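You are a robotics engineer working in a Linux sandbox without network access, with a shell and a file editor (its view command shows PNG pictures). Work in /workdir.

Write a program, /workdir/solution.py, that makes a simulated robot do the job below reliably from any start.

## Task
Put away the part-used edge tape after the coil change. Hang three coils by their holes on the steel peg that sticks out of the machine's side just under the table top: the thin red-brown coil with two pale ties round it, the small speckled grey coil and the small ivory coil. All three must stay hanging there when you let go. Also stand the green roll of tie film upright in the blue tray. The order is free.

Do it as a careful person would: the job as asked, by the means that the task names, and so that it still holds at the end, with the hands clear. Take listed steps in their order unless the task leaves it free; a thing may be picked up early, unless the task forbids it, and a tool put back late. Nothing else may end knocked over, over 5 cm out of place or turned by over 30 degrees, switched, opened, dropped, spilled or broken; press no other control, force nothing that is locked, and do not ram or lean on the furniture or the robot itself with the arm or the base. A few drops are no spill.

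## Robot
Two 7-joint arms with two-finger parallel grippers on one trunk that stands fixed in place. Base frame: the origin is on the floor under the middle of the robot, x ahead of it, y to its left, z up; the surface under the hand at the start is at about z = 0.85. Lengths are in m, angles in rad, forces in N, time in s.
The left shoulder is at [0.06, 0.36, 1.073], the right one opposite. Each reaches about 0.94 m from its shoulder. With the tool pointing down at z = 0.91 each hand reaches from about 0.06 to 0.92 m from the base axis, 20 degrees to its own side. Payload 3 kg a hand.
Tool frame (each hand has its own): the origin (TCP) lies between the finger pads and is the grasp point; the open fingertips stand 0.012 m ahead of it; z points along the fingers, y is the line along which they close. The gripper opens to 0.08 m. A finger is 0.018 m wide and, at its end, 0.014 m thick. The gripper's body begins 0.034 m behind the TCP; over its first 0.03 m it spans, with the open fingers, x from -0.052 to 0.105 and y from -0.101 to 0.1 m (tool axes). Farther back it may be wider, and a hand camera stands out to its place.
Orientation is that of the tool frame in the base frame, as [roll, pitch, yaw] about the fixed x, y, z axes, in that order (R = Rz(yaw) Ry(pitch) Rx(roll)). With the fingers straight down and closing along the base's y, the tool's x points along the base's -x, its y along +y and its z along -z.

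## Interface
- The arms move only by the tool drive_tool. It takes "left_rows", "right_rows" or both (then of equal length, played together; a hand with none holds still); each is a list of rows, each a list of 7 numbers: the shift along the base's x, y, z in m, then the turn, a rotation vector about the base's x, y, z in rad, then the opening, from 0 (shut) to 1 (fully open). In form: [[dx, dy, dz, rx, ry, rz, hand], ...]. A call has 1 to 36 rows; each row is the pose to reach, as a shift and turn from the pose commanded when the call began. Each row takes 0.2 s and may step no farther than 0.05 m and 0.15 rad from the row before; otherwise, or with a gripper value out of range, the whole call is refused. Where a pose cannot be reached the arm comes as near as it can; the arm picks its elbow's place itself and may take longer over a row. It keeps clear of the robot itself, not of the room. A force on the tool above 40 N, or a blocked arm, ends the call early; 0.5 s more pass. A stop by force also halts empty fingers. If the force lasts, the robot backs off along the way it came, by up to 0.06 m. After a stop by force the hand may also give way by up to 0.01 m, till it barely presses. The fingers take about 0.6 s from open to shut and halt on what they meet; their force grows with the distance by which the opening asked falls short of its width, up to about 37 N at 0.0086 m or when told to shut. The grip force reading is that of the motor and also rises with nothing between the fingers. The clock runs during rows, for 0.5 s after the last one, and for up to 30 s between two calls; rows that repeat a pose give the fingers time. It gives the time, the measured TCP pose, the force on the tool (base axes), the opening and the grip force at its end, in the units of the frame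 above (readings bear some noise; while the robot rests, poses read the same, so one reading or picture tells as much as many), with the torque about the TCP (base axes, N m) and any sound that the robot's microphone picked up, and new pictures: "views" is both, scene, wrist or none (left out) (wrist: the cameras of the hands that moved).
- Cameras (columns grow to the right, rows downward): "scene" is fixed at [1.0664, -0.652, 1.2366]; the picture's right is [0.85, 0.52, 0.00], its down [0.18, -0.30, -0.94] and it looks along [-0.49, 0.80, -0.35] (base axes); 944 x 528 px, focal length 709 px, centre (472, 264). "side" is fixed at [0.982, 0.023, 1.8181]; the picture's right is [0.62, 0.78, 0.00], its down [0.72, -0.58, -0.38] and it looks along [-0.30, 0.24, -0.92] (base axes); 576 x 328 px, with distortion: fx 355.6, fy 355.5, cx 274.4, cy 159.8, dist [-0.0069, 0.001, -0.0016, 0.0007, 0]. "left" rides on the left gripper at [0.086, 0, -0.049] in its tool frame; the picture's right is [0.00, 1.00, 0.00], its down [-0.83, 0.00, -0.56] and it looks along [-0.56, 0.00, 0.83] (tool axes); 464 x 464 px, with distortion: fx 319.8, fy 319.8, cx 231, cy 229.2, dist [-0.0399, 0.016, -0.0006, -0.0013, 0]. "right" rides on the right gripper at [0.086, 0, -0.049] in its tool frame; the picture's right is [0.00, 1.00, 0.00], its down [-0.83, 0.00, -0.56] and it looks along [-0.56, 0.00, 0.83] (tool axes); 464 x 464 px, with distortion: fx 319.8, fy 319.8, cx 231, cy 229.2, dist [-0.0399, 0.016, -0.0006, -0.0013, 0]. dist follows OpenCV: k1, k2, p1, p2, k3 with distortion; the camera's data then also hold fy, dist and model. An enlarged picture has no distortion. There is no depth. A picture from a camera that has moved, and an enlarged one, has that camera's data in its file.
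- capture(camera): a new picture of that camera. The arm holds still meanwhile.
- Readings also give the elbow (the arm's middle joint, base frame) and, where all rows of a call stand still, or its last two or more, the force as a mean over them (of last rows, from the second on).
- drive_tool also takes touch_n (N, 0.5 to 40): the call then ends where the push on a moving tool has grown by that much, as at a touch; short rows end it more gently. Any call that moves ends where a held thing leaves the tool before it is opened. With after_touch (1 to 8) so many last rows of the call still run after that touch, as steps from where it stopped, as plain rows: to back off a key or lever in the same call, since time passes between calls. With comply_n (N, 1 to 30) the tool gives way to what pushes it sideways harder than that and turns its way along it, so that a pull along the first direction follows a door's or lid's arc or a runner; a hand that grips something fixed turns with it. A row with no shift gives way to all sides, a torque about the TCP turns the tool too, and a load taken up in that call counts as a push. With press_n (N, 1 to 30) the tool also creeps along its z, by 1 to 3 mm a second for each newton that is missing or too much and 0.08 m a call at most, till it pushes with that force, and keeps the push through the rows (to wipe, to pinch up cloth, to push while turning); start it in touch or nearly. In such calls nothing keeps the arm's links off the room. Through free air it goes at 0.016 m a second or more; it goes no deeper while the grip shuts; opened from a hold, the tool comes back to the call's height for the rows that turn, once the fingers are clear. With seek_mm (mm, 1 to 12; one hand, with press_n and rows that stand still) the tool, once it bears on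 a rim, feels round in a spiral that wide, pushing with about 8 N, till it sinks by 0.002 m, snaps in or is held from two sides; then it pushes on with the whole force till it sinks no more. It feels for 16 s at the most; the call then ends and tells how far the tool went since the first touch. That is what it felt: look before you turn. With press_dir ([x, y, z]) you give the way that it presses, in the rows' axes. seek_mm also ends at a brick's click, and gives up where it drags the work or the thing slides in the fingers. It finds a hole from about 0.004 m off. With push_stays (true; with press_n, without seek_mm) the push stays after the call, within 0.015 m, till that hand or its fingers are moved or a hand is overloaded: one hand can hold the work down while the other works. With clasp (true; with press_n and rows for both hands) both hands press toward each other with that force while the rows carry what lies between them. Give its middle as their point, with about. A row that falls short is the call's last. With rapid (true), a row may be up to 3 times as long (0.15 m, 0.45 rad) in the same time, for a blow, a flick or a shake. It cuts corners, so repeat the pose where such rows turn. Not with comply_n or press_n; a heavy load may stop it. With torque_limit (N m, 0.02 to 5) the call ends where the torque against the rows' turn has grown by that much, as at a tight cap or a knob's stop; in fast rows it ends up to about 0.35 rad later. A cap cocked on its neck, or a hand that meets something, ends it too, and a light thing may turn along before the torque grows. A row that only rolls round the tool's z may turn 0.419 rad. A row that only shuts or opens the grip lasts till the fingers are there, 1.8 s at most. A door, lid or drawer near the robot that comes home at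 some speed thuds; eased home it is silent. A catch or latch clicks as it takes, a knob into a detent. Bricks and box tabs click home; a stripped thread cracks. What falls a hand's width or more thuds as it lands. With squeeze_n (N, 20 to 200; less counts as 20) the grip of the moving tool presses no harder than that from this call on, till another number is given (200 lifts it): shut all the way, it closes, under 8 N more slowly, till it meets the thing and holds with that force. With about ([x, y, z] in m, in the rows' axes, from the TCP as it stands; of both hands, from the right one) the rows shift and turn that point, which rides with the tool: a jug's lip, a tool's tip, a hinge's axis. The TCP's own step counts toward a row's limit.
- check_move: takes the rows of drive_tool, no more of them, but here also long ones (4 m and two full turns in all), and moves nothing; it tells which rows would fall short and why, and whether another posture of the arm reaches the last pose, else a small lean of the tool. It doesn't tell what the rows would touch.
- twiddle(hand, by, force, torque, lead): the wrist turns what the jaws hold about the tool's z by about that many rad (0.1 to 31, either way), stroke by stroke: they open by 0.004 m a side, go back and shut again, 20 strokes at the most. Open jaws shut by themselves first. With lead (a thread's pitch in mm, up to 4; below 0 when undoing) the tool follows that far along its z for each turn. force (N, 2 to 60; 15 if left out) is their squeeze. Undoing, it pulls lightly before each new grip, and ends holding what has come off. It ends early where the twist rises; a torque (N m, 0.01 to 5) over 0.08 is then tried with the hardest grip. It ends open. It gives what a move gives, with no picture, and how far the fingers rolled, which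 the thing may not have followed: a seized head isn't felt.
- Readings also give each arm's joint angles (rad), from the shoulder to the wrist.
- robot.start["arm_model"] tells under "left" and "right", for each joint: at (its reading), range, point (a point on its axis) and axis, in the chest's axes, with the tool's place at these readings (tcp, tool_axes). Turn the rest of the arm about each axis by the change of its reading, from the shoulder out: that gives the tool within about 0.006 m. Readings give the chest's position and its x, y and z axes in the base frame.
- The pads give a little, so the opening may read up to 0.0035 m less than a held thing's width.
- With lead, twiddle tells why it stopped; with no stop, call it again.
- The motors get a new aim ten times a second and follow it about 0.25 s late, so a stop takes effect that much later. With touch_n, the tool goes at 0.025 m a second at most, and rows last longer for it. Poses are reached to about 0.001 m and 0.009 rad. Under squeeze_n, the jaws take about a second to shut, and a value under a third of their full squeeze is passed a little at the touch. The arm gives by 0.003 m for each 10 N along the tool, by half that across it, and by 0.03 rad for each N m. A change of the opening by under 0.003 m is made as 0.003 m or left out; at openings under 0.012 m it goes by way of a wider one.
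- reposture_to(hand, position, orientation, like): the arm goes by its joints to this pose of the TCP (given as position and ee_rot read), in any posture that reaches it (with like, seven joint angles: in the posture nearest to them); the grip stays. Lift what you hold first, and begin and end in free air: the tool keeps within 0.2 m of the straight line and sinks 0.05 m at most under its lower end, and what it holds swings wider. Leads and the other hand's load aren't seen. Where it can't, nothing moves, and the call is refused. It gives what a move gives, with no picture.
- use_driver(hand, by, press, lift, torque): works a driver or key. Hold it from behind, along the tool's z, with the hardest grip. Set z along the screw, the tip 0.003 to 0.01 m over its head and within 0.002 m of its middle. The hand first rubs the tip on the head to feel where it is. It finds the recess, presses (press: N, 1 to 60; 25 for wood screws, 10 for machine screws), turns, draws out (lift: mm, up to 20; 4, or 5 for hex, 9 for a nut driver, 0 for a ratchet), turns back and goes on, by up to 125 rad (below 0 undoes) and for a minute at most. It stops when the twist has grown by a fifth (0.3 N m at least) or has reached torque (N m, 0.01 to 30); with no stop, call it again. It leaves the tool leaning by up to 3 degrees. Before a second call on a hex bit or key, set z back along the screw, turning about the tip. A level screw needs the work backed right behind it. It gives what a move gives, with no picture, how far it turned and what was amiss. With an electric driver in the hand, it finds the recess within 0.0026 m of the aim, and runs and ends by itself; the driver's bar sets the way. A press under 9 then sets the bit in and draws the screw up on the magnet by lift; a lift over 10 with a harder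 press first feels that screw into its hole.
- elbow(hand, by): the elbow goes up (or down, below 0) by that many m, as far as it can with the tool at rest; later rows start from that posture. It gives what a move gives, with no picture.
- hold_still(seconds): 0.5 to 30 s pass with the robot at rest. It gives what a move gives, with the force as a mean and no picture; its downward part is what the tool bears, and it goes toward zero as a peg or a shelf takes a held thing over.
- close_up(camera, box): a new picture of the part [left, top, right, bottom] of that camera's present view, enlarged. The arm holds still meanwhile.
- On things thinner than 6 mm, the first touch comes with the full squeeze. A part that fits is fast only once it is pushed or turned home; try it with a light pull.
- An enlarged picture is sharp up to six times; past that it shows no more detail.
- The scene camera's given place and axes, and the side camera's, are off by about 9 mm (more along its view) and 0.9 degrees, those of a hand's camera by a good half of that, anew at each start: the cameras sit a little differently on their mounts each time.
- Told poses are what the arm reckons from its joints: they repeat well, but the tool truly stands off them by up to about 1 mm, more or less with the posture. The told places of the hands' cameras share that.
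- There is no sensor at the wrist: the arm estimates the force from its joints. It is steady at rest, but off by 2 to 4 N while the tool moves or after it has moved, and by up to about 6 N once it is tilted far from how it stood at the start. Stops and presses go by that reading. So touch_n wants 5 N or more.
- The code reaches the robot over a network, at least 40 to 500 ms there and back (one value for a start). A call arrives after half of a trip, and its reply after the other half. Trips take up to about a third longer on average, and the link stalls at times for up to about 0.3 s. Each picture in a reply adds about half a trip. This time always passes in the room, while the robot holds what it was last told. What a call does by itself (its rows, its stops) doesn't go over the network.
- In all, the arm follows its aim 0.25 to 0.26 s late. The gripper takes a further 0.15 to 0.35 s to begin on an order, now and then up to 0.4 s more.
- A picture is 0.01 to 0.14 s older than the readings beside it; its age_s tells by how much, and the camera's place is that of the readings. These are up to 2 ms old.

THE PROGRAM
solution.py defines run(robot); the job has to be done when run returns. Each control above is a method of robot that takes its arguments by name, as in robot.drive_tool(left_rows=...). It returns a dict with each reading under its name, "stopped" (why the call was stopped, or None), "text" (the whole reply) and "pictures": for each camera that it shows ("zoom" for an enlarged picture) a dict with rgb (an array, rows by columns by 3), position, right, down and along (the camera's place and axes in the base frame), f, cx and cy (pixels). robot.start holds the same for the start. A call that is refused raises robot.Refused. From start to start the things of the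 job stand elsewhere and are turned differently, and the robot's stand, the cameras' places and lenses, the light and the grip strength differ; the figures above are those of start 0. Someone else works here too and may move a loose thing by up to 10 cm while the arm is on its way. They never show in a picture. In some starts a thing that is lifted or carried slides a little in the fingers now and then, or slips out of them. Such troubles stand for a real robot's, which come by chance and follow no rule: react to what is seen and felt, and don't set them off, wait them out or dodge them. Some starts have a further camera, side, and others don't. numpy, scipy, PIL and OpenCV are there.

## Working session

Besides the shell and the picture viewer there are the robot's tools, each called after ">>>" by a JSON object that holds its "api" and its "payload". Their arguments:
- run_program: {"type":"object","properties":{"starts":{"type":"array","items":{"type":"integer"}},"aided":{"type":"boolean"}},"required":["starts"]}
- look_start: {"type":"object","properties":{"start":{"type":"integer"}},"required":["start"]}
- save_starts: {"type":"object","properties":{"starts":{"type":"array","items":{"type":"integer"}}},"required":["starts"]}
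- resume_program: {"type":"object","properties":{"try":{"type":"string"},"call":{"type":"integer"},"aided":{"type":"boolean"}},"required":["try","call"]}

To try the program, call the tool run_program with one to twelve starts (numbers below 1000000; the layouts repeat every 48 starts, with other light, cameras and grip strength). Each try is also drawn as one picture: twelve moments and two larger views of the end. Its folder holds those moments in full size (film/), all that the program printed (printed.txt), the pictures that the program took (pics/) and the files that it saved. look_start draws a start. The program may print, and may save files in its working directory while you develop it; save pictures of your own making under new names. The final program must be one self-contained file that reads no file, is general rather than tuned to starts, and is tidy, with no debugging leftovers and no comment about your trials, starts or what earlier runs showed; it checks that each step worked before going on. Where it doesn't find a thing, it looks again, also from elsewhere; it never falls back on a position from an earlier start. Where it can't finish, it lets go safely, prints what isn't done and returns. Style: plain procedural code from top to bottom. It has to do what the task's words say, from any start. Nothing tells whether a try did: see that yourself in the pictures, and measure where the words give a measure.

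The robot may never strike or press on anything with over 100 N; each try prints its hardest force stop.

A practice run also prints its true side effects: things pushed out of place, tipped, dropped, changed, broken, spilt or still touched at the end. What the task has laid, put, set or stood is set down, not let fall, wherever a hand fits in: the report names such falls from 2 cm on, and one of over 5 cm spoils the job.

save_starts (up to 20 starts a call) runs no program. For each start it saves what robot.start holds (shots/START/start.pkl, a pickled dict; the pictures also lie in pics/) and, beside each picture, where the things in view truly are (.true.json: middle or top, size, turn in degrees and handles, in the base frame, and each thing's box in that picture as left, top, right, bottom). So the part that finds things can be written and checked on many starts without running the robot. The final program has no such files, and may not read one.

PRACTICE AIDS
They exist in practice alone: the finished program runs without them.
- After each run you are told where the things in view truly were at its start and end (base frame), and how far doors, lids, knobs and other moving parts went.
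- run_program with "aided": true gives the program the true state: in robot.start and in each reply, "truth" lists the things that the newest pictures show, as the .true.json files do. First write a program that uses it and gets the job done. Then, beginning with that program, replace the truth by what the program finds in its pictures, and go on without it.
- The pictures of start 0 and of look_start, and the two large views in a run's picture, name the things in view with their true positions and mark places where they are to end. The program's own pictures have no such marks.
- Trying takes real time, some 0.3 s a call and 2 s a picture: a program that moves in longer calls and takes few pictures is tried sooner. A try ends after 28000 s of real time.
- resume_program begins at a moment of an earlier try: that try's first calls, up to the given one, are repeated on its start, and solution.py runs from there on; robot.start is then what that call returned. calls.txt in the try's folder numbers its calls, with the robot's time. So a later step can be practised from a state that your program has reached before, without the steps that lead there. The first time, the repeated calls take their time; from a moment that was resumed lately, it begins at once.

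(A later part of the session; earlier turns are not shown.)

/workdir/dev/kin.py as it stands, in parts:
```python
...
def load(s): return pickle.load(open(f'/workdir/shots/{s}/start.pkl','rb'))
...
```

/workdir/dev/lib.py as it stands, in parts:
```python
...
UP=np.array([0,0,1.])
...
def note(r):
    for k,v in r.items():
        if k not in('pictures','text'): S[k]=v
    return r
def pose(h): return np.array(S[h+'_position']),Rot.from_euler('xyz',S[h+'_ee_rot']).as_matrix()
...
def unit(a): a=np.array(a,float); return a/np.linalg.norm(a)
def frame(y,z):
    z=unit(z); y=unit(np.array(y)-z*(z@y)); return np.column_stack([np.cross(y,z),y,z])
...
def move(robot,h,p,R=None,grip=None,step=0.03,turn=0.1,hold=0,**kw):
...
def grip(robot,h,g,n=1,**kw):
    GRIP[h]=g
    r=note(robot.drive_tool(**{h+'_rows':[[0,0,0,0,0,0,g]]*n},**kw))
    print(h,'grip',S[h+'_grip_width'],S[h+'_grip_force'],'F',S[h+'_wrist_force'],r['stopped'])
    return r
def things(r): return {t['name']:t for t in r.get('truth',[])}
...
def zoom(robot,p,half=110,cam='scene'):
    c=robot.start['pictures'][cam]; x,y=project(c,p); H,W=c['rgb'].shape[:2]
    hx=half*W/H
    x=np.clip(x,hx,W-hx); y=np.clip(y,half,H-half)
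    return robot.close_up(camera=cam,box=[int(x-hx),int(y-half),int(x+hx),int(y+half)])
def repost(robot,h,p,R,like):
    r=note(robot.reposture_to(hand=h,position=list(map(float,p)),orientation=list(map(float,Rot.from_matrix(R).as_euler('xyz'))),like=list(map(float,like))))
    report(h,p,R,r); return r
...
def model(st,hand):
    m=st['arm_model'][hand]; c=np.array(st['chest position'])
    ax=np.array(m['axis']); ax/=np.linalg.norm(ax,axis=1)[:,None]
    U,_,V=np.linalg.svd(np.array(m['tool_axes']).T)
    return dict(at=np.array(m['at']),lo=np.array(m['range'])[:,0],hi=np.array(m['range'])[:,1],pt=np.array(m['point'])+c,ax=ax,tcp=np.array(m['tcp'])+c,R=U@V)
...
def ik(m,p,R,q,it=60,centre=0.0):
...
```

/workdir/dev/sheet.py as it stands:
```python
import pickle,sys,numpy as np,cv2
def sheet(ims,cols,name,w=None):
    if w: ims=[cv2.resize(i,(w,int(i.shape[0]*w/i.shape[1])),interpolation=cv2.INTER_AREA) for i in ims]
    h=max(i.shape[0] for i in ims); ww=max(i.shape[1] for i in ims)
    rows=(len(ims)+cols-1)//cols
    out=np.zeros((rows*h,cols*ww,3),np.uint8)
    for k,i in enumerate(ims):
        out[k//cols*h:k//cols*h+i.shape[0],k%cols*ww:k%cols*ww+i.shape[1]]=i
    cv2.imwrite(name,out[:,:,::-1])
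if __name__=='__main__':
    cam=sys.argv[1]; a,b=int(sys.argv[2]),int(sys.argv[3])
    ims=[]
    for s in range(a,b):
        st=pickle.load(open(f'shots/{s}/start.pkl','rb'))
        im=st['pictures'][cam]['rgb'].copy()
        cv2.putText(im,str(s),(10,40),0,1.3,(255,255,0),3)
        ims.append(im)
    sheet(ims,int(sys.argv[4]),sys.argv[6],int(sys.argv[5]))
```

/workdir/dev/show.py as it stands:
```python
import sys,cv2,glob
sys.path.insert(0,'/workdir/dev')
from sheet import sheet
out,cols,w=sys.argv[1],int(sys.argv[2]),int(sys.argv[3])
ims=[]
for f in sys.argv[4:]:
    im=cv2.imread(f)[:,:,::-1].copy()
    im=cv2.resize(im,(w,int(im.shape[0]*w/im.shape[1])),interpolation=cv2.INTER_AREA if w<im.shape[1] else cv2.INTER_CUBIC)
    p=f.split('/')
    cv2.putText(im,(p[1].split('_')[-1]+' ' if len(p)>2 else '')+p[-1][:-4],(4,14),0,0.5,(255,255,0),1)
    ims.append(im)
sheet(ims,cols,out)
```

View /workdir/runs/004_start0/film.png

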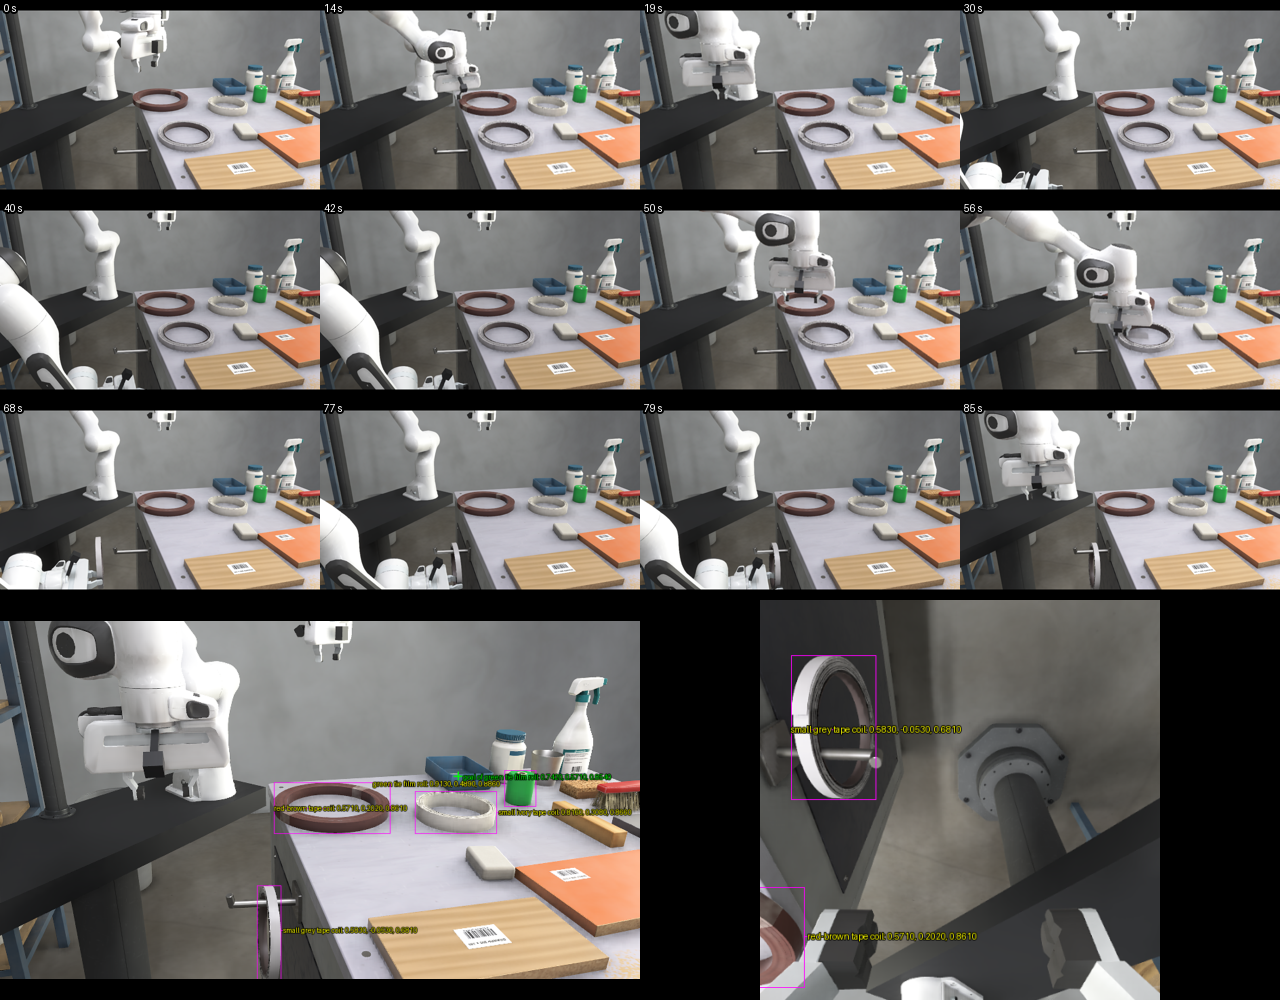

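```bash
cd /workdir; R=runs/004_start0/pics; python3 dev/show.py viz/a.png 4 460 $R/003_right.png $R/005_right.png $R/026_right.png $R/037_right.png $R/038_right.png $R/039_right.png $R/041_right.png $R/042_right.png $R/001_zoom.png $R/040_zoom.png $R/043_zoom.png $R/024_zoom.png; cat $R/003_right.json
```

```text
{"position": [0.5241, 0.0859, 1.0335], "right": [-0.6177, -0.7863, 0.0043], "down": [-0.6496, 0.5134, 0.5608], "along": [-0.4431, 0.3436, -0.828], "f": 319.8, "cx": 231.0, "cy": 229.2, "fy": 319.8, "dist": [-0.0399, 0.016, -0.0006, -0.0013, 0], "model": "radial", "age_s": 0.03}
```

View /workdir/viz/a.png

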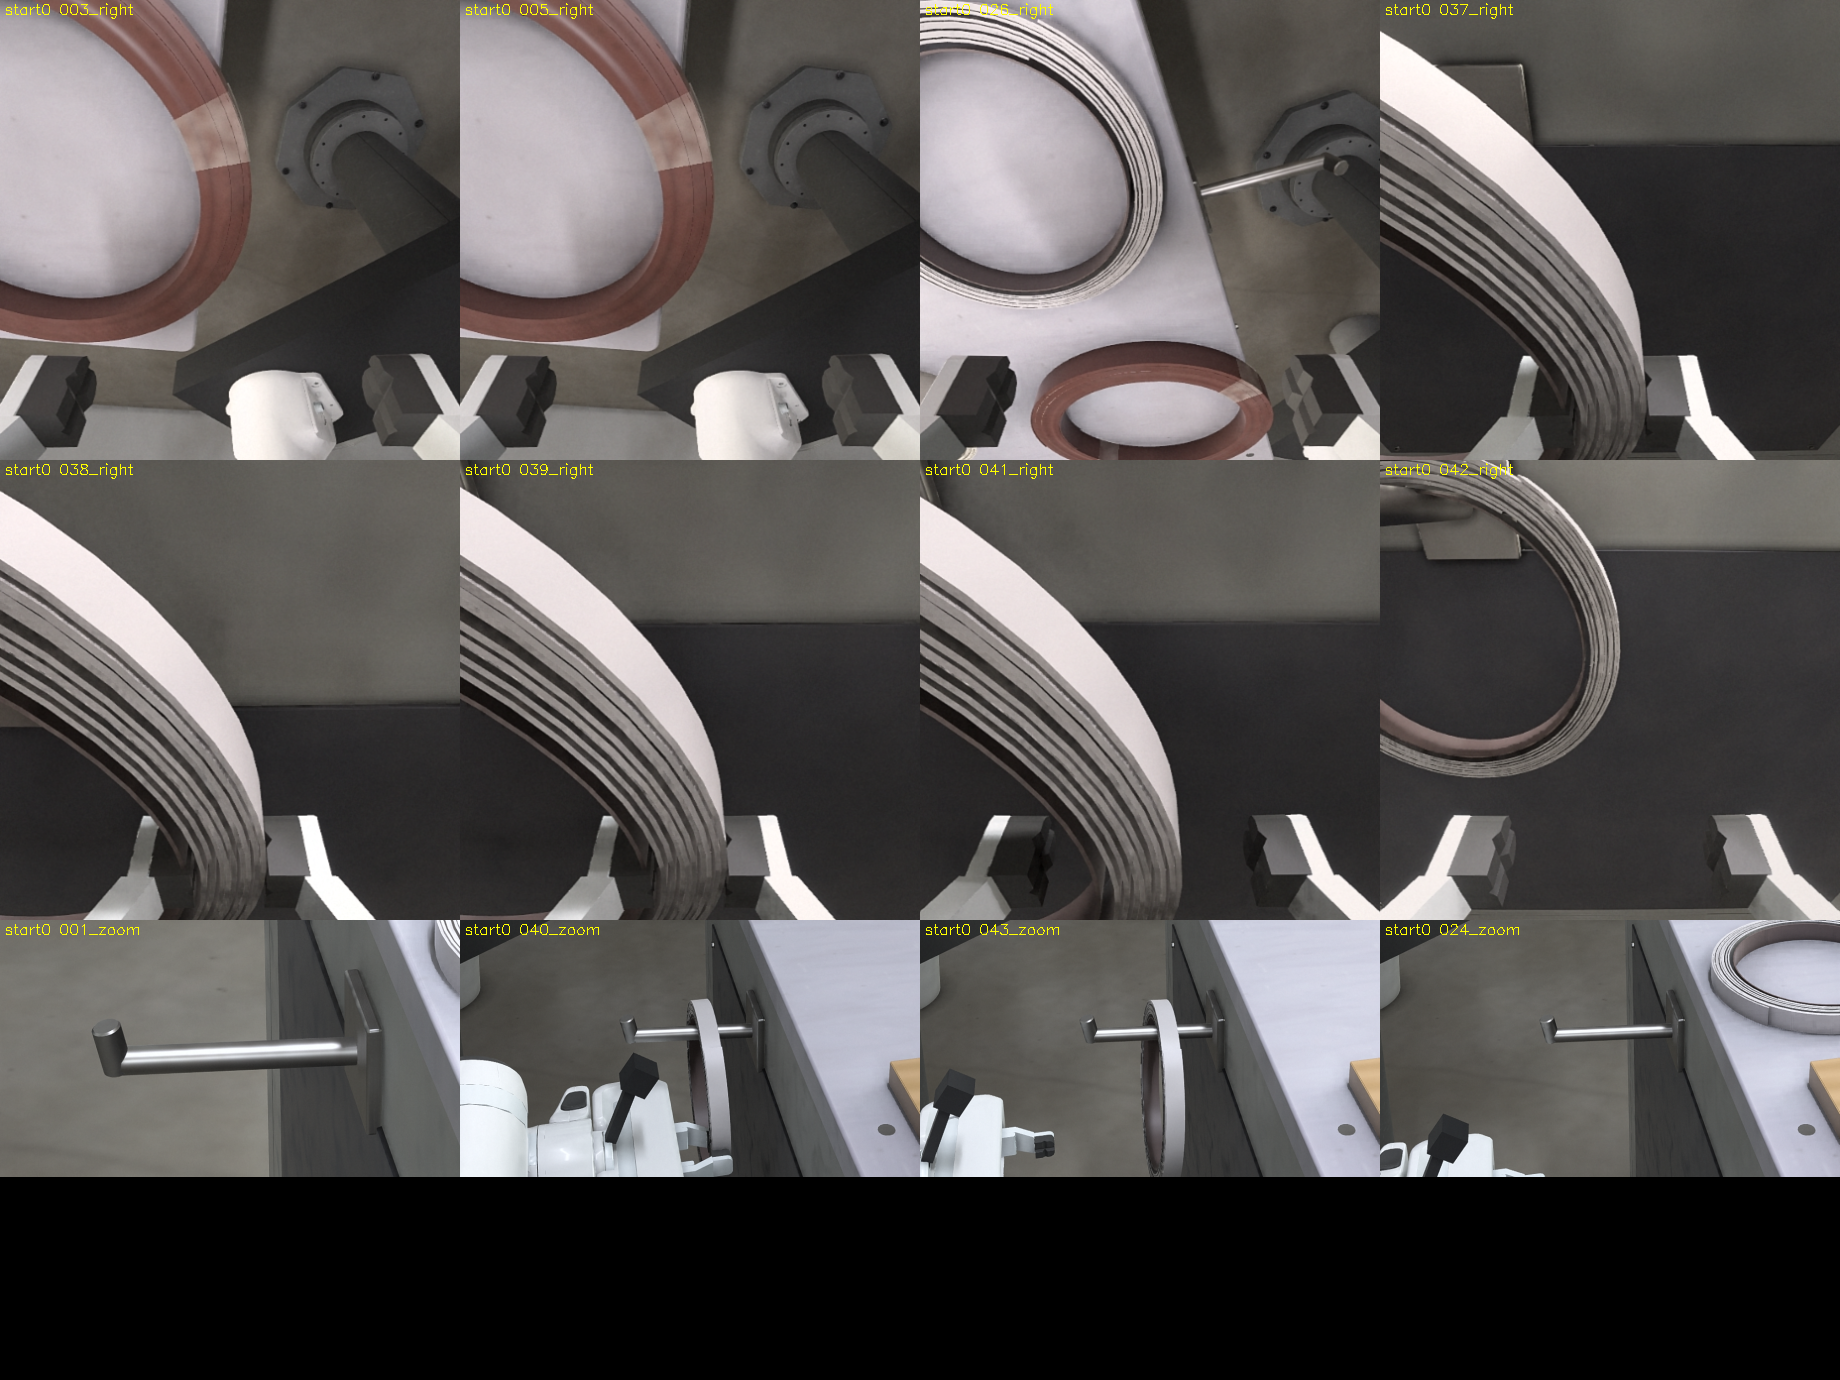

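```bash
cd /workdir; cat > dev/e3.py <<'E'
def run(robot):
    note(robot.start); T=things(robot.start); h='left'; m=model(robot.start,h)
    u=unit([1,1,0]); v=unit([-1,1,0]); P=np.array(T['coil peg']['top'])
    move(robot,'right',[0.40,-0.10,1.30],frame([0,1,0],-UP),views='wrist')
    move(robot,'left',[0.40,0.36,1.30],frame([0,1,0],-UP),views='wrist')
    for sv in (-0.12,):
        p=P+sv*v; p[2]=0.92
        r=move(robot,'right',p,frame(-u,-UP),views='wrist')
        robot.close_up(camera='right',box=[116,116,348,348])
    p=P-0.13*u; p[2]=0.92
    move(robot,'right',p,frame(v,-UP),views='wrist')
    move(robot,'right',[0.4,-0.4,1.1],frame([0,1,0],-UP))
    c=np.array(T['green tie film roll']['centre']); sh=np.array([0.06,0.36,0]); d=unit((c-sh)*[1,1,0]); print('dist',np.linalg.norm((c-sh)[:2]))
    lat=np.cross(UP,d)
    move(robot,h,[0.6,0.36,1.1],frame(-d,-UP))
    move(robot,h,[0.6,0.36,1.1],frame(-lat,-UP))
    b=np.radians(50); z=np.sin(b)*d-np.cos(b)*UP; R=frame(-lat,z)
    g=c.copy(); g[2]=0.907
    move(robot,h,g-0.12*z,R,views='wrist')
    for k in (0,0.005,0.01,0.02):
        print(k,robot.check_move(left_rows=[[*map(float,0.12*z+k*d),0,0,0,1]])['text'][:400])
    r=move(robot,h,g-0.06*z,R,views='wrist'); print(things(r).get('green tie film roll'))
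    r=move(robot,h,g,R,step=0.01,views='both')
    zoom(robot,g,70)
    grip(robot,h,0.0,squeeze_n=25)
    r=move(robot,h,g+0.02*UP,R,step=0.01,views='both'); print(things(r).get('green tie film roll'))
    r=move(robot,h,g+0.03*UP+0.04*d,R,step=0.01); print(r['text'][:200])
    r=note(robot.drive_tool(left_rows=[[*map(float,-0.04*d),0,0,0,0]])); print(pose(h)[0]-g-0.03*UP)
    r=move(robot,h,g+0.08*UP-0.1*d,R,step=0.02,views='both'); print(things(r).get('green tie film roll'))
E
cat dev/lib.py dev/e3.py > solution.py
python3 - <<'E'
import json,numpy as np,cv2
c=json.load(open('runs/004_start0/pics/001_zoom.json'))
u=np.array([1,1,0])/2**.5; v=np.array([-1,1,0])/2**.5; P=np.array([0.578,-0.059,0.757])
im=cv2.imread('runs/004_start0/pics/001_zoom.png'); print(im.shape)
# picture warped onto the upright plane through the peg, 0.2 mm a pixel
uu,zz=np.meshgrid(np.arange(-0.09,0.09,0.0002),np.arange(0.05,-0.05,-0.0002))
X=P+uu[...,None]*u+zz[...,None]*np.array([0,0,1.])-c['position']
d=X@np.array(c['along']); x=c['cx']+c['f']*(X@np.array(c['right']))/d; y=c['cy']+c['f']*(X@np.array(c['down']))/d
o=cv2.remap(im,x.astype('f4'),y.astype('f4'),cv2.INTER_LINEAR)
o=np.clip((o/255.)**0.6*255,0,255).astype('u1')
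for k in range(0,900,50): cv2.line(o,(k,0),(k,12),(0,255,255)); cv2.putText(o,str(k//5-90),(k,26),0,0.4,(0,255,255))
for k in range(0,500,50): cv2.line(o,(0,k),(12,k),(0,255,255)); cv2.putText(o,str(50-k//5),(14,k+4),0,0.4,(0,255,255))
cv2.imwrite('viz/a.png',o)
E
```

```text
(528, 944, 3)
```

View /workdir/viz/a.png

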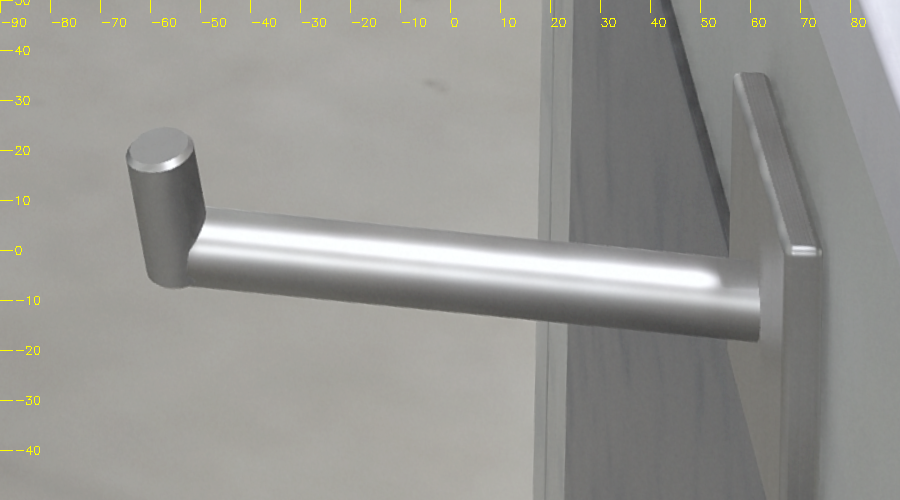

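>>> {"api": "run_program", "payload": {"starts": [17], "aided": true}}

```text
start 17: the program ran to its end; ended at 89 s after 78 calls; force stops 0; side effects: none; picture: runs/005_start17/film.png
truly, at the start (base frame, m): red-brown tape coil middle [0.552, 0.24, 0.861], turned -135.0 degrees; coil peg top [0.578, -0.059, 0.757], turned -45.0 degrees; small grey tape coil middle [0.783, 0.023, 0.859], turned 145.0 degrees; small ivory tape coil middle [0.856, 0.29, 0.866], turned -135.0 degrees; green tie film roll middle [0.979, 0.383, 0.886], turned -122.0 degrees; offcut tray top [0.689, 0.516, 0.854], turned 72.0 degrees; blue offcut tray middle [0.689, 0.516, 0.872], turned 72.0 degrees; tape offcut middle [0.676, 0.522, 0.854], turned 72.0 degrees; tape offcut middle [0.656, 0.541, 0.854], turned 72.0 degrees; tape offcut middle [0.704, 0.521, 0.854], turned 72.0 degrees; tape offcut middle [0.724, 0.502, 0.854], turned 72.0 degrees
truly, at the end (base frame, m): red-brown tape coil middle [0.552, 0.24, 0.861], turned -135.0 degrees; coil peg top [0.578, -0.059, 0.757], turned -45.0 degrees; small grey tape coil middle [0.783, 0.023, 0.859], turned 145.0 degrees; small ivory tape coil middle [0.856, 0.29, 0.866], turned -135.0 degrees; green tie film roll middle [0.979, 0.383, 0.886], turned -122.0 degrees; offcut tray top [0.689, 0.516, 0.854], turned 72.0 degrees; blue offcut tray middle [0.689, 0.516, 0.872], turned 72.0 degrees; tape offcut middle [0.724, 0.502, 0.854], turned 72.0 degrees; tape offcut middle [0.676, 0.522, 0.854], turned 72.0 degrees; tape offcut middle [0.704, 0.521, 0.854], turned 72.0 degrees; tape offcut middle [0.656, 0.541, 0.854], turned 72.0 degrees; lid middle [0.849, 0.651, 0.974], turned 135.0 degrees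; glue pellet jar middle [0.849, 0.651, 0.914], turned 135.0 degrees; hard felt pad middle [0.933, 0.113, 0.862], turned -55.0 degrees; wooden rubbing block middle [1.061, 0.396, 0.866], turned -45.0 degrees; steel measuring cup middle [0.94, 0.686, 0.89], turned -135.0 degrees
truly, parts that move: orange tape tip turns from -60 (shut) to 60 (open) degrees: -0 at the start, -0 to -0 on the way, -0 at the end; loose tape end turns from -60 (shut) to 60 (open) degrees: 0 at the start, 0 to 0 on the way, 0 at the end
rr [-174.244   -6.3     58.   ] [ 0.066  0.348 -0.142] q [-2.014 -1.548  1.204  1.908  1.557  1.789  2.075] F [0.6, -1.0, -1.1] T [-0.04, 0.13, 0.02] w 0.0 None
left t 80.0 p [0.67  0.371 1.054] err [-173.944   -6.45    58.5  ] [ 0.067  0.347 -0.143] q [-2.026 -1.576  1.19   1.904  1.581  1.813  2.077] F [0.3, -1.1, -1.5] T [0.08, 0.02, -0.01] w 0.0 None
left t 80.8 p [0.671 0.372 1.054] err [-173.094   -6.15    58.4  ] [ 0.069  0.337 -0.144] q [-2.012 -1.546  1.21   1.909  1.562  1.778  2.075] F [-0.1, -2.3, -1.7] T [0.17, -0.02, 0.05] w 0.0 None
left t 81.8 p [0.672 0.372 1.053] err [-172.844   -6.      57.7  ] [ 0.068  0.342 -0.143] q [-2.023 -1.569  1.199  1.906  1.583  1.796  2.077] F [-0.8, -1.6, -1.5] T [0.12, -0.21, 0.14] w 0.0 None
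left t 82.8 p [0.674 0.371 1.052] err [-172.094   -6.4     57.3  ] [ 0.069  0.344 -0.151] q [-2.012 -1.536  1.218  1.902  1.559  1.768  2.07 ] F [0.8, 0.4, -2.0] T [-0.22, 0.01, -0.07] w 0.0 None
left t 83.6 p [0.674 0.371 1.052] err [-171.794   -6.25    57.2  ] [ 0.071  0.341 -0.147] q [-2.025 -1.562  1.204  1.901  1.58   1.789  2.072] F [1.4, -0.4, -0.5] T [-0.15, 0.1, 0.02] w 0.0 None
left t 84.5 p [0.675 0.372 1.052] err [-171.244   -6.15    57.25 ] [ 0.071  0.335 -0.146] q [-2.009 -1.529  1.227  1.904  1.559  1.751  2.072] F [2.1, -1.0, -2.1] T [-0.03, 0.22, 0.01] w 0.0 None
left t 85.4 p [0.676 0.371 1.051] err [-170.944   -6.3     56.25 ] [ 0.072  0.338 -0.146] q [-2.019 -1.557  1.213  1.902  1.581  1.772  2.073] F [3.0, -0.6, -2.3] T [0.06, 0.32, -0.06] w 0.0 None
left t 86.5 p [0.684 0.373 1.048] err [-163.244   -4.55    53.9  ] [ 0.065  0.32  -0.147] q [-2.011 -1.496  1.26   1.89   1.557  1.698  2.075] F [-0.1, 0.7, -3.2] T [-0.13, -0.02, -0.04] w 0.0 None
left t 87.3 p [0.685 0.373 1.046] err [-333.687  -10.501  109.5  ] [ 0.138  0.658 -0.293] q [-2.019 -1.513  1.253  1.888  1.573  1.714  2.077] F [0.4, -0.5, -3.2] T [0.0, -0.04, 0.04] w 0.0 None
t: 87.3
left_position: [0.6853, 0.3735, 1.0465]
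left_ee_rot: [-3.091, -0.204, -0.307]
left_wrist_force: [0.4, -0.5, -3.2]
left_torque: [0.0, -0.04, 0.04]
left_grip_width: 0.0
left_grip_force: 0.1
left
[-0.333 -0.01   0.11 ]
left t 89.3 p [0.675 0.374 1.04 ] err [-203.931   -6.898   52.6  ] [ 0.124  0.572 -0.261] q [-1.929 -1.471  1.299  2.004  1.595  1.585  2.073] F [-0.2, 0.7, -4.4] T [-0.22, -0.19, -0.14] w 0.0 None
{'name': 'green tie film roll', 'centre': [0.979, 0.383, 0.886], 'size': [0.061, 0.058, 0.072], 'yaw': -122.0, 'tilt': 0, 'foot_top_z': [0.85, 0.922]}
```

```bash
cd /workdir; R=runs/005_start17/pics; ls $R/*.png | tr '\n' ' '; python3 dev/show.py viz/a.png 3 600 $(ls $R/*.png | sed -n 5,9p); grep -vE "^(left|right) t" runs/005_start17/printed.txt | head -12 | cut -c1-420;  grep -E "^(left|right) t" runs/005_start17/printed.txt | sed 's/ F \[.*//' | head -9
```

```text
runs/005_start17/pics/000_left.png runs/005_start17/pics/000_right.png runs/005_start17/pics/000_scene.png runs/005_start17/pics/000_side.png runs/005_start17/pics/001_right.png runs/005_start17/pics/002_left.png runs/005_start17/pics/003_right.png runs/005_start17/pics/005_zoom.png runs/005_start17/pics/006_right.png runs/005_start17/pics/012_left.png runs/005_start17/pics/017_left.png runs/005_start17/pics/067_left.png runs/005_start17/pics/067_scene.png runs/005_start17/pics/068_zoom.png runs/005_start17/pics/070_left.png runs/005_start17/pics/070_scene.png runs/005_start17/pics/090_left.png runs/005_start17/pics/090_scene.png dist 0.9192877677854743
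0 left hand would fall short: row 1 (row 1: joint 2, 7 at its end (1 is at the shoulder); short by 0.118 m and 0.0 rad; another posture of the arm reaches the last pose)
0.005 left hand would fall short: row 1 (row 1: joint 2, 7 at its end (1 is at the shoulder); short by 0.122 m and 0.0 rad; another posture of the arm reaches the last pose)
0.01 left hand would fall short: row 1 (row 1: joint 2, 7 at its end (1 is at the shoulder); short by 0.126 m and 0.0 rad; another posture of the arm reaches the last pose)
0.02 left hand would fall short: row 1 (row 1: joint 2, 7 at its end (1 is at the shoulder); short by 0.134 m and 0.0 rad; another posture of the arm reaches the last pose)
{'name': 'green tie film roll', 'centre': [0.979, 0.383, 0.886], 'size': [0.061, 0.058, 0.072], 'yaw': -122.0, 'tilt': 0, 'foot_top_z': [0.85, 0.922]}
left grip 0.0 0.1 F [1.3, -1.2, -1.1] None
{'name': 'green tie film roll', 'centre': [0.979, 0.383, 0.886], 'size': [0.061, 0.058, 0.072], 'yaw': -122.0, 'tilt': 0, 'foot_top_z': [0.85, 0.922]}
t: 87.3
left_position: [0.6853, 0.3735, 1.0465]
left_ee_rot: [-3.091, -0.204, -0.307]
left_wrist_force: [0.4, -0.5, -3.2]
right t 2.2 p [ 0.4 -0.1  1.3] err [-0.1  0.4 -0.5] [0.001 0.    0.001] q [ 0.466 -0.375  0.145  1.871  0.052  1.641  0.604]
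left t 4.2 p [0.4  0.36 1.3 ] err [ 0.2  0.1 -0.3] [-0.001 -0.002 -0.   ] q [-0.037 -0.63   0.023  2.077  0.014  1.693 -0.017]
right t 9.7 p [ 0.663 -0.143  0.921] err [-0.153  0.653  0.7  ] [ 0.003 -0.003  0.001] q [ 0.384  0.447 -0.042  1.855  0.026  0.836 -2.03 ]
right t 13.9 p [ 0.486 -0.151  0.919] err [ 0.424 -0.576 -0.8  ] [-0.001 -0.001 -0.002] q [ 0.614  0.031 -0.159  2.475  0.005  0.634 -0.332]
right t 16.9 p [ 0.4 -0.4  1.1] err [-0.5 -0.3  0. ] [0.009 0.    0.002] q [ 0.223 -0.709 -0.298  2.618 -0.195  1.216  0.059]
left t 20.8 p [0.599 0.36  1.101] err [-0.6 -0.2  0.7] [0.004 0.007 0.003] q [-0.279 -0.044  0.278  2.04   0.009  1.15   1.592]
left t 27.3 p [0.6  0.36 1.1 ] err [-0.2  0.1  0.4] [ 0.008 -0.003 -0.241] q [-2.096 -1.721  0.946  1.922  1.496  2.199  2.073]
left t 28.1 p [0.601 0.36  1.099] err [-286.303  -20.5    114.965] [ 0.091  0.868 -0.222] q [-2.096 -1.721  0.948  1.92   1.497  2.197  2.073]
left t 29.8 p [0.602 0.36  1.099] err [-331.152  -21.55   153.833] [ 0.091  0.868 -0.222] q [-2.098 -1.719  0.949  1.916  1.497  2.196  2.075]
```

View /workdir/viz/a.png

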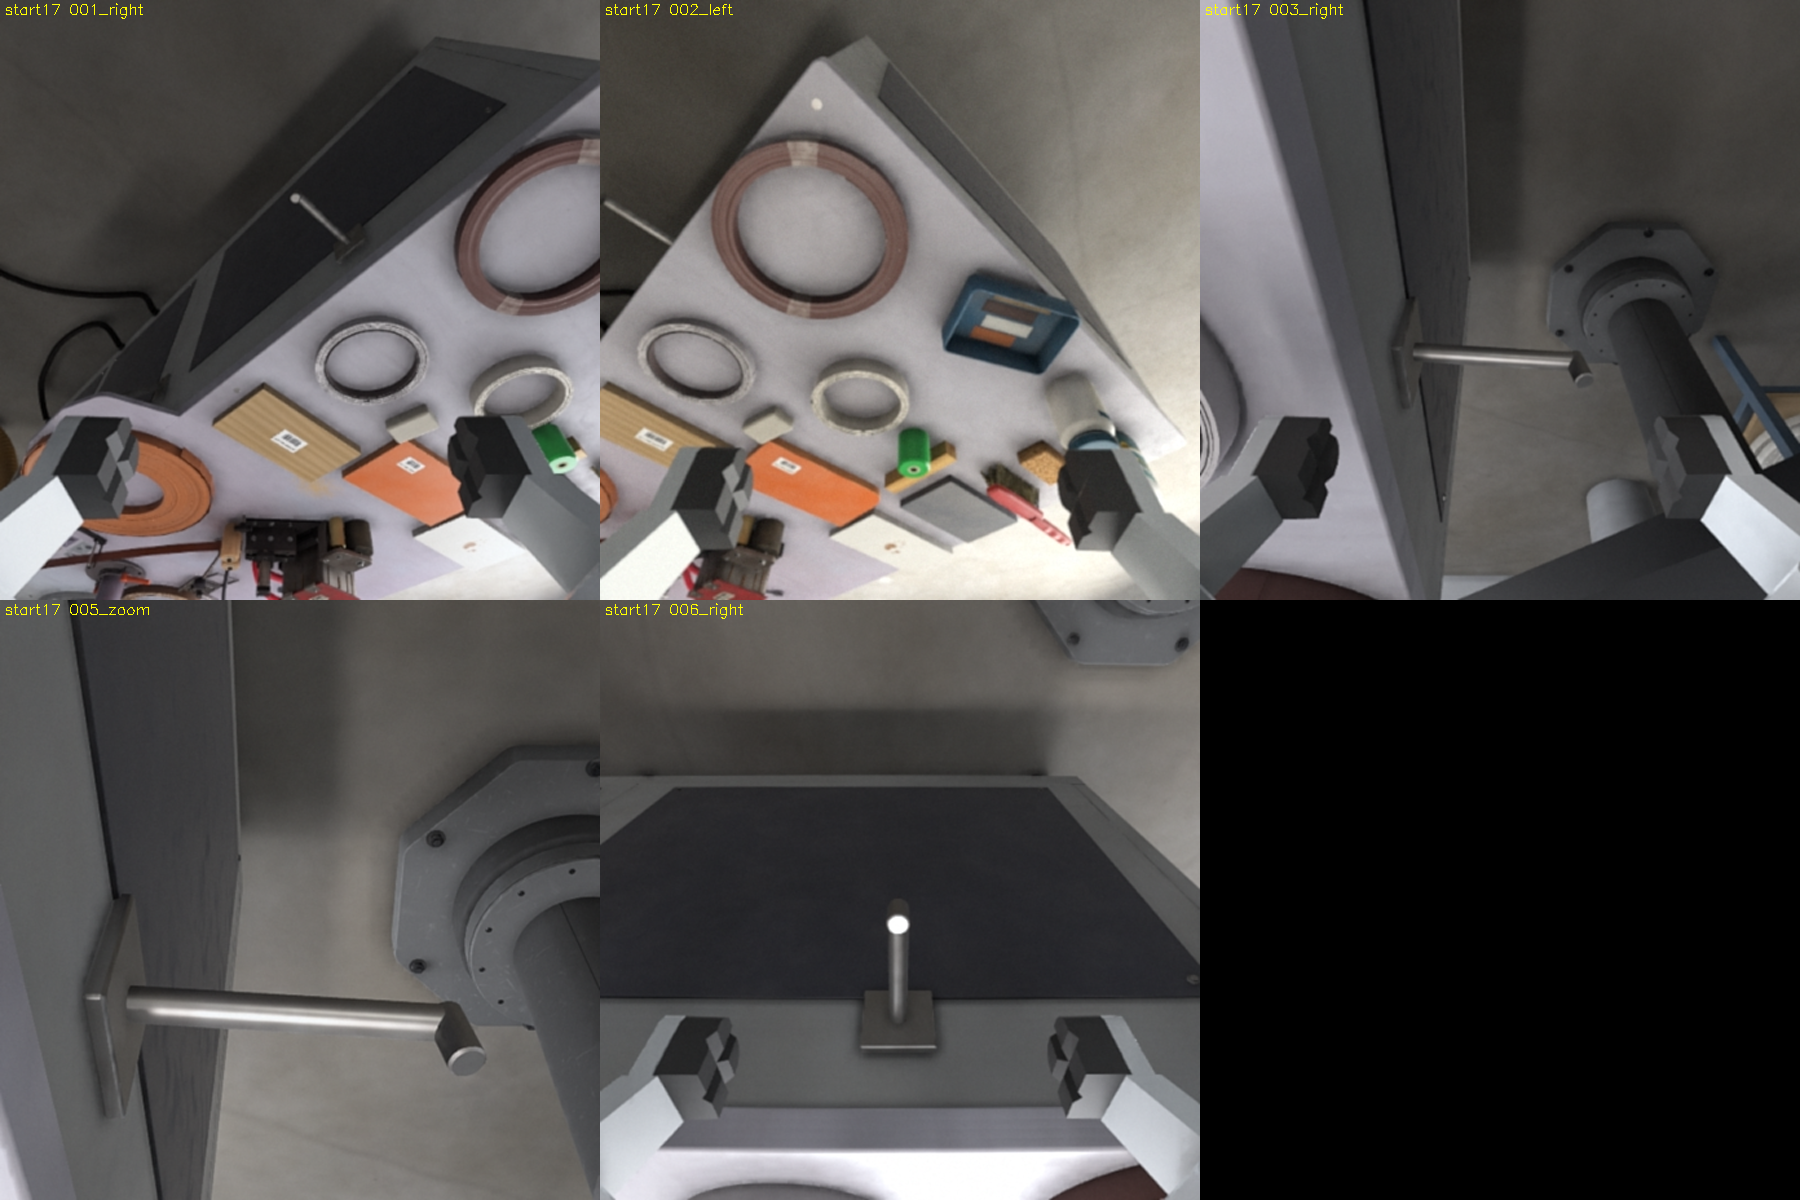

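```bash
cd /workdir; cat > dev/e3.py <<'E'
def run(robot):
    note(robot.start); T=things(robot.start); h='left'; m=model(robot.start,h)
    move(robot,'right',[0.4,-0.4,1.1],frame([0,1,0],-UP))
    c=np.array(T['green tie film roll']['centre']); sh=np.array([0.06,0.36,0]); d=unit((c-sh)*[1,1,0]); print('dist',np.linalg.norm((c-sh)[:2]))
    lat=np.cross(UP,d)
    b=np.radians(50); z=np.sin(b)*d-np.cos(b)*UP; R=frame(-lat,z)
    g=c.copy(); g[2]=0.907
    q,ok=ik(m,g-0.2*z,R,[0,0.6,0,1.5,0,0.3,-3.1],it=100,centre=0.3); print(q,ok)
    repost(robot,h,g-0.2*z,R,q)
    r=move(robot,h,g-0.12*z,R,views='wrist')
    for k in (0,0.005,0.01,0.02):
        print(k,robot.check_move(left_rows=[[*map(float,0.12*z+k*d),0,0,0,1]])['text'][:300],ik(m,g+k*d,R,q,it=200))
    r=move(robot,h,g-0.06*z,R,views='wrist'); print(things(r).get('green tie film roll'))
    r=move(robot,h,g,R,step=0.01,views='both')
    zoom(robot,g,70)
    grip(robot,h,0.0,squeeze_n=25)
    r=move(robot,h,g+0.02*UP,R,step=0.01,views='both'); print(things(r).get('green tie film roll'))
    r=note(robot.drive_tool(left_rows=[[*map(float,0.01*k*d),0,0,0,0] for k in (1,2,3,4)])); print(r['text'][:400],r['stopped'],pose(h)[0]-g-0.02*UP)
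    r=note(robot.drive_tool(left_rows=[[*map(float,-0.04*d),0,0,0,0]])); print(pose(h)[0]-g-0.02*UP)
    r=move(robot,h,g+0.08*UP-0.1*d,R,step=0.02,views='both'); print(things(r).get('green tie film roll'))
    zoom(robot,g+0.08*UP-0.1*d,70)
E
cat dev/lib.py dev/e3.py > solution.py
```

```text
(no output)
```

>>> {"api": "run_program", "payload": {"starts": [17], "aided": true}}

```text
start 17: the program ran to its end; ended at 21 s after 16 calls; force stops 0; side effects: tie film is still touched; picture: runs/006_start17/film.png
truly, at the start (base frame, m): red-brown tape coil middle [0.552, 0.24, 0.861], turned -135.0 degrees; coil peg top [0.578, -0.059, 0.757], turned -45.0 degrees; small grey tape coil middle [0.783, 0.023, 0.859], turned 145.0 degrees; small ivory tape coil middle [0.856, 0.29, 0.866], turned -135.0 degrees; green tie film roll middle [0.979, 0.383, 0.886], turned -122.0 degrees; offcut tray top [0.689, 0.516, 0.854], turned 72.0 degrees; blue offcut tray middle [0.689, 0.516, 0.872], turned 72.0 degrees; tape offcut middle [0.676, 0.522, 0.854], turned 72.0 degrees; tape offcut middle [0.656, 0.541, 0.854], turned 72.0 degrees; tape offcut middle [0.704, 0.521, 0.854], turned 72.0 degrees; tape offcut middle [0.724, 0.502, 0.854], turned 72.0 degrees
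truly, at the end (base frame, m): red-brown tape coil middle [0.552, 0.24, 0.861], turned -135.0 degrees; coil peg top [0.578, -0.059, 0.757], turned -45.0 degrees; small grey tape coil middle [0.783, 0.023, 0.859], turned 145.0 degrees; small ivory tape coil middle [0.856, 0.29, 0.866], turned -135.0 degrees; green tie film roll middle [0.879, 0.381, 0.965], turned -122.0 degrees; offcut tray top [0.689, 0.516, 0.854], turned 72.0 degrees; wooden rubbing block middle [1.061, 0.396, 0.866], turned -45.0 degrees; tape offcut middle [0.724, 0.502, 0.854], turned 72.0 degrees; tape offcut middle [0.704, 0.521, 0.854], turned 72.0 degrees; blue offcut tray middle [0.689, 0.516, 0.872], turned 72.0 degrees; lid middle [0.849, 0.651, 0.974], turned 135.0 degrees; tape offcut middle [0.676, 0.522, 0.854], turned 72.0 degrees; glue pellet jar middle [0.849, 0.651, 0.914], turned 135.0 degrees; hard felt pad middle [0.933, 0.113, 0.862], turned -55.0 degrees; tape offcut middle [0.656, 0.541, 0.854], turned 72.0 degrees; steel measuring cup middle [0.94, 0.686, 0.89], turned -135.0 degrees
 1.765 -0.977  0.    -2.327] F [-0.9, 0.3, -1.9] T [-0.17, -0.24, 0.0] w 0.08 None
left t 8.6 p [0.887 0.38  0.985] err [-0.303 -0.9    0.665] [-0.002  0.002 -0.002] q [-0.309  0.784  0.264  1.477 -0.953  0.054 -2.391] F [0.5, -0.4, -1.3] T [-0.18, -0.15, -0.1] w 0.08 None
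0 every row is in reach (array([-0.233,  1.361,  0.454,  0.701, -0.777,  0.292, -2.797]), True)
0.005 every row is in reach (array([-0.206,  1.427,  0.485,  0.58 , -0.742,  0.34 , -2.868]), True)
0.01 every row is in reach (array([-0.031,  1.456,  0.02 ,  0.467, -0.029,  0.346, -3.132]), np.False_)
0.02 left hand would fall short: row 1 (row 1: the arm is stretched; short by 0.014 m and 0.0 rad; no clear posture reaches the last pose from here) (array([-0.026,  1.38 ,  0.002,  0.603, -0.003,  0.284, -3.14 ]), np.False_)
left t 10.8 p [0.933 0.382 0.945] err [ 0.448 -0.15  -0.967] [ 0.004 -0.003  0.003] q [-0.288  1.018  0.311  1.192 -0.908  0.127 -2.503] F [1.9, -1.0, 0.6] T [-0.12, 0.21, 0.01] w 0.08 None
{'name': 'green tie film roll', 'centre': [0.979, 0.383, 0.886], 'size': [0.061, 0.058, 0.072], 'yaw': -122.0, 'tilt': 0, 'foot_top_z': [0.85, 0.922]}
left t 12.8 p [0.979 0.384 0.908] err [0.1 0.9 0.8] [ 0.005 -0.     0.004] q [-0.232  1.363  0.456  0.693 -0.782  0.298 -2.796] F [-0.8, -0.4, -1.7] T [-0.27, -0.34, 0.04] w 0.08 None
left grip 0.0603 24.2 F [-0.8, 0.0, -2.1] None
left t 15.9 p [0.979 0.382 0.927] err [-0.3 -0.6  0.1] [-0.002  0.004 -0.004] q [-0.25   1.307  0.466  0.752 -0.782  0.305 -2.791] F [2.2, 1.7, -3.8] T [-0.2, -0.03, -0.24] w 0.0603 None
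{'name': 'green tie film roll', 'centre': [0.979, 0.383, 0.906], 'size': [0.061, 0.058, 0.072], 'yaw': -122.0, 'tilt': 0, 'foot_top_z': [0.87, 0.942]}
t: 17.2
left_position: [0.9886, 0.3831, 0.9269]
left_ee_rot: [3.138, -0.867, 0.023]
left_wrist_force: [1.5, 1.1, -6.7]
left_torque: [-0.23, -0.29, 0.0]
left_grip_width: 0.0603
left_grip_force: 23.7
left_joint angles: [-0.175, 1.47, 0.539, 0.449, -0.705, 0.426, -2.957]
left_elbow: [0.384, 0.3739, 1.0352]
left hand out of reach, approached as far as the arm can: row 2 (row 2: the arm is stretched; s None [ 0.01  0.   -0.  ]
[-0.03 -0.    0.  ]
left t 20.5 p [0.878 0.38  0.986] err [-0.631 -0.198 -1.2  ] [-0.002  0.004 -0.002] q [-0.412  0.785  0.386  1.487 -1.161  0.098 -2.257] F [2.2, 0.4, -3.8] T [-0.07, 0.0, -0.11] w 0.0603 None
{'name': 'green tie film roll', 'centre': [0.879, 0.381, 0.965], 'size': [0.061, 0.058, 0.072], 'yaw': -122.0, 'tilt': 0, 'foot_top_z': [0.929, 1.001]}
```

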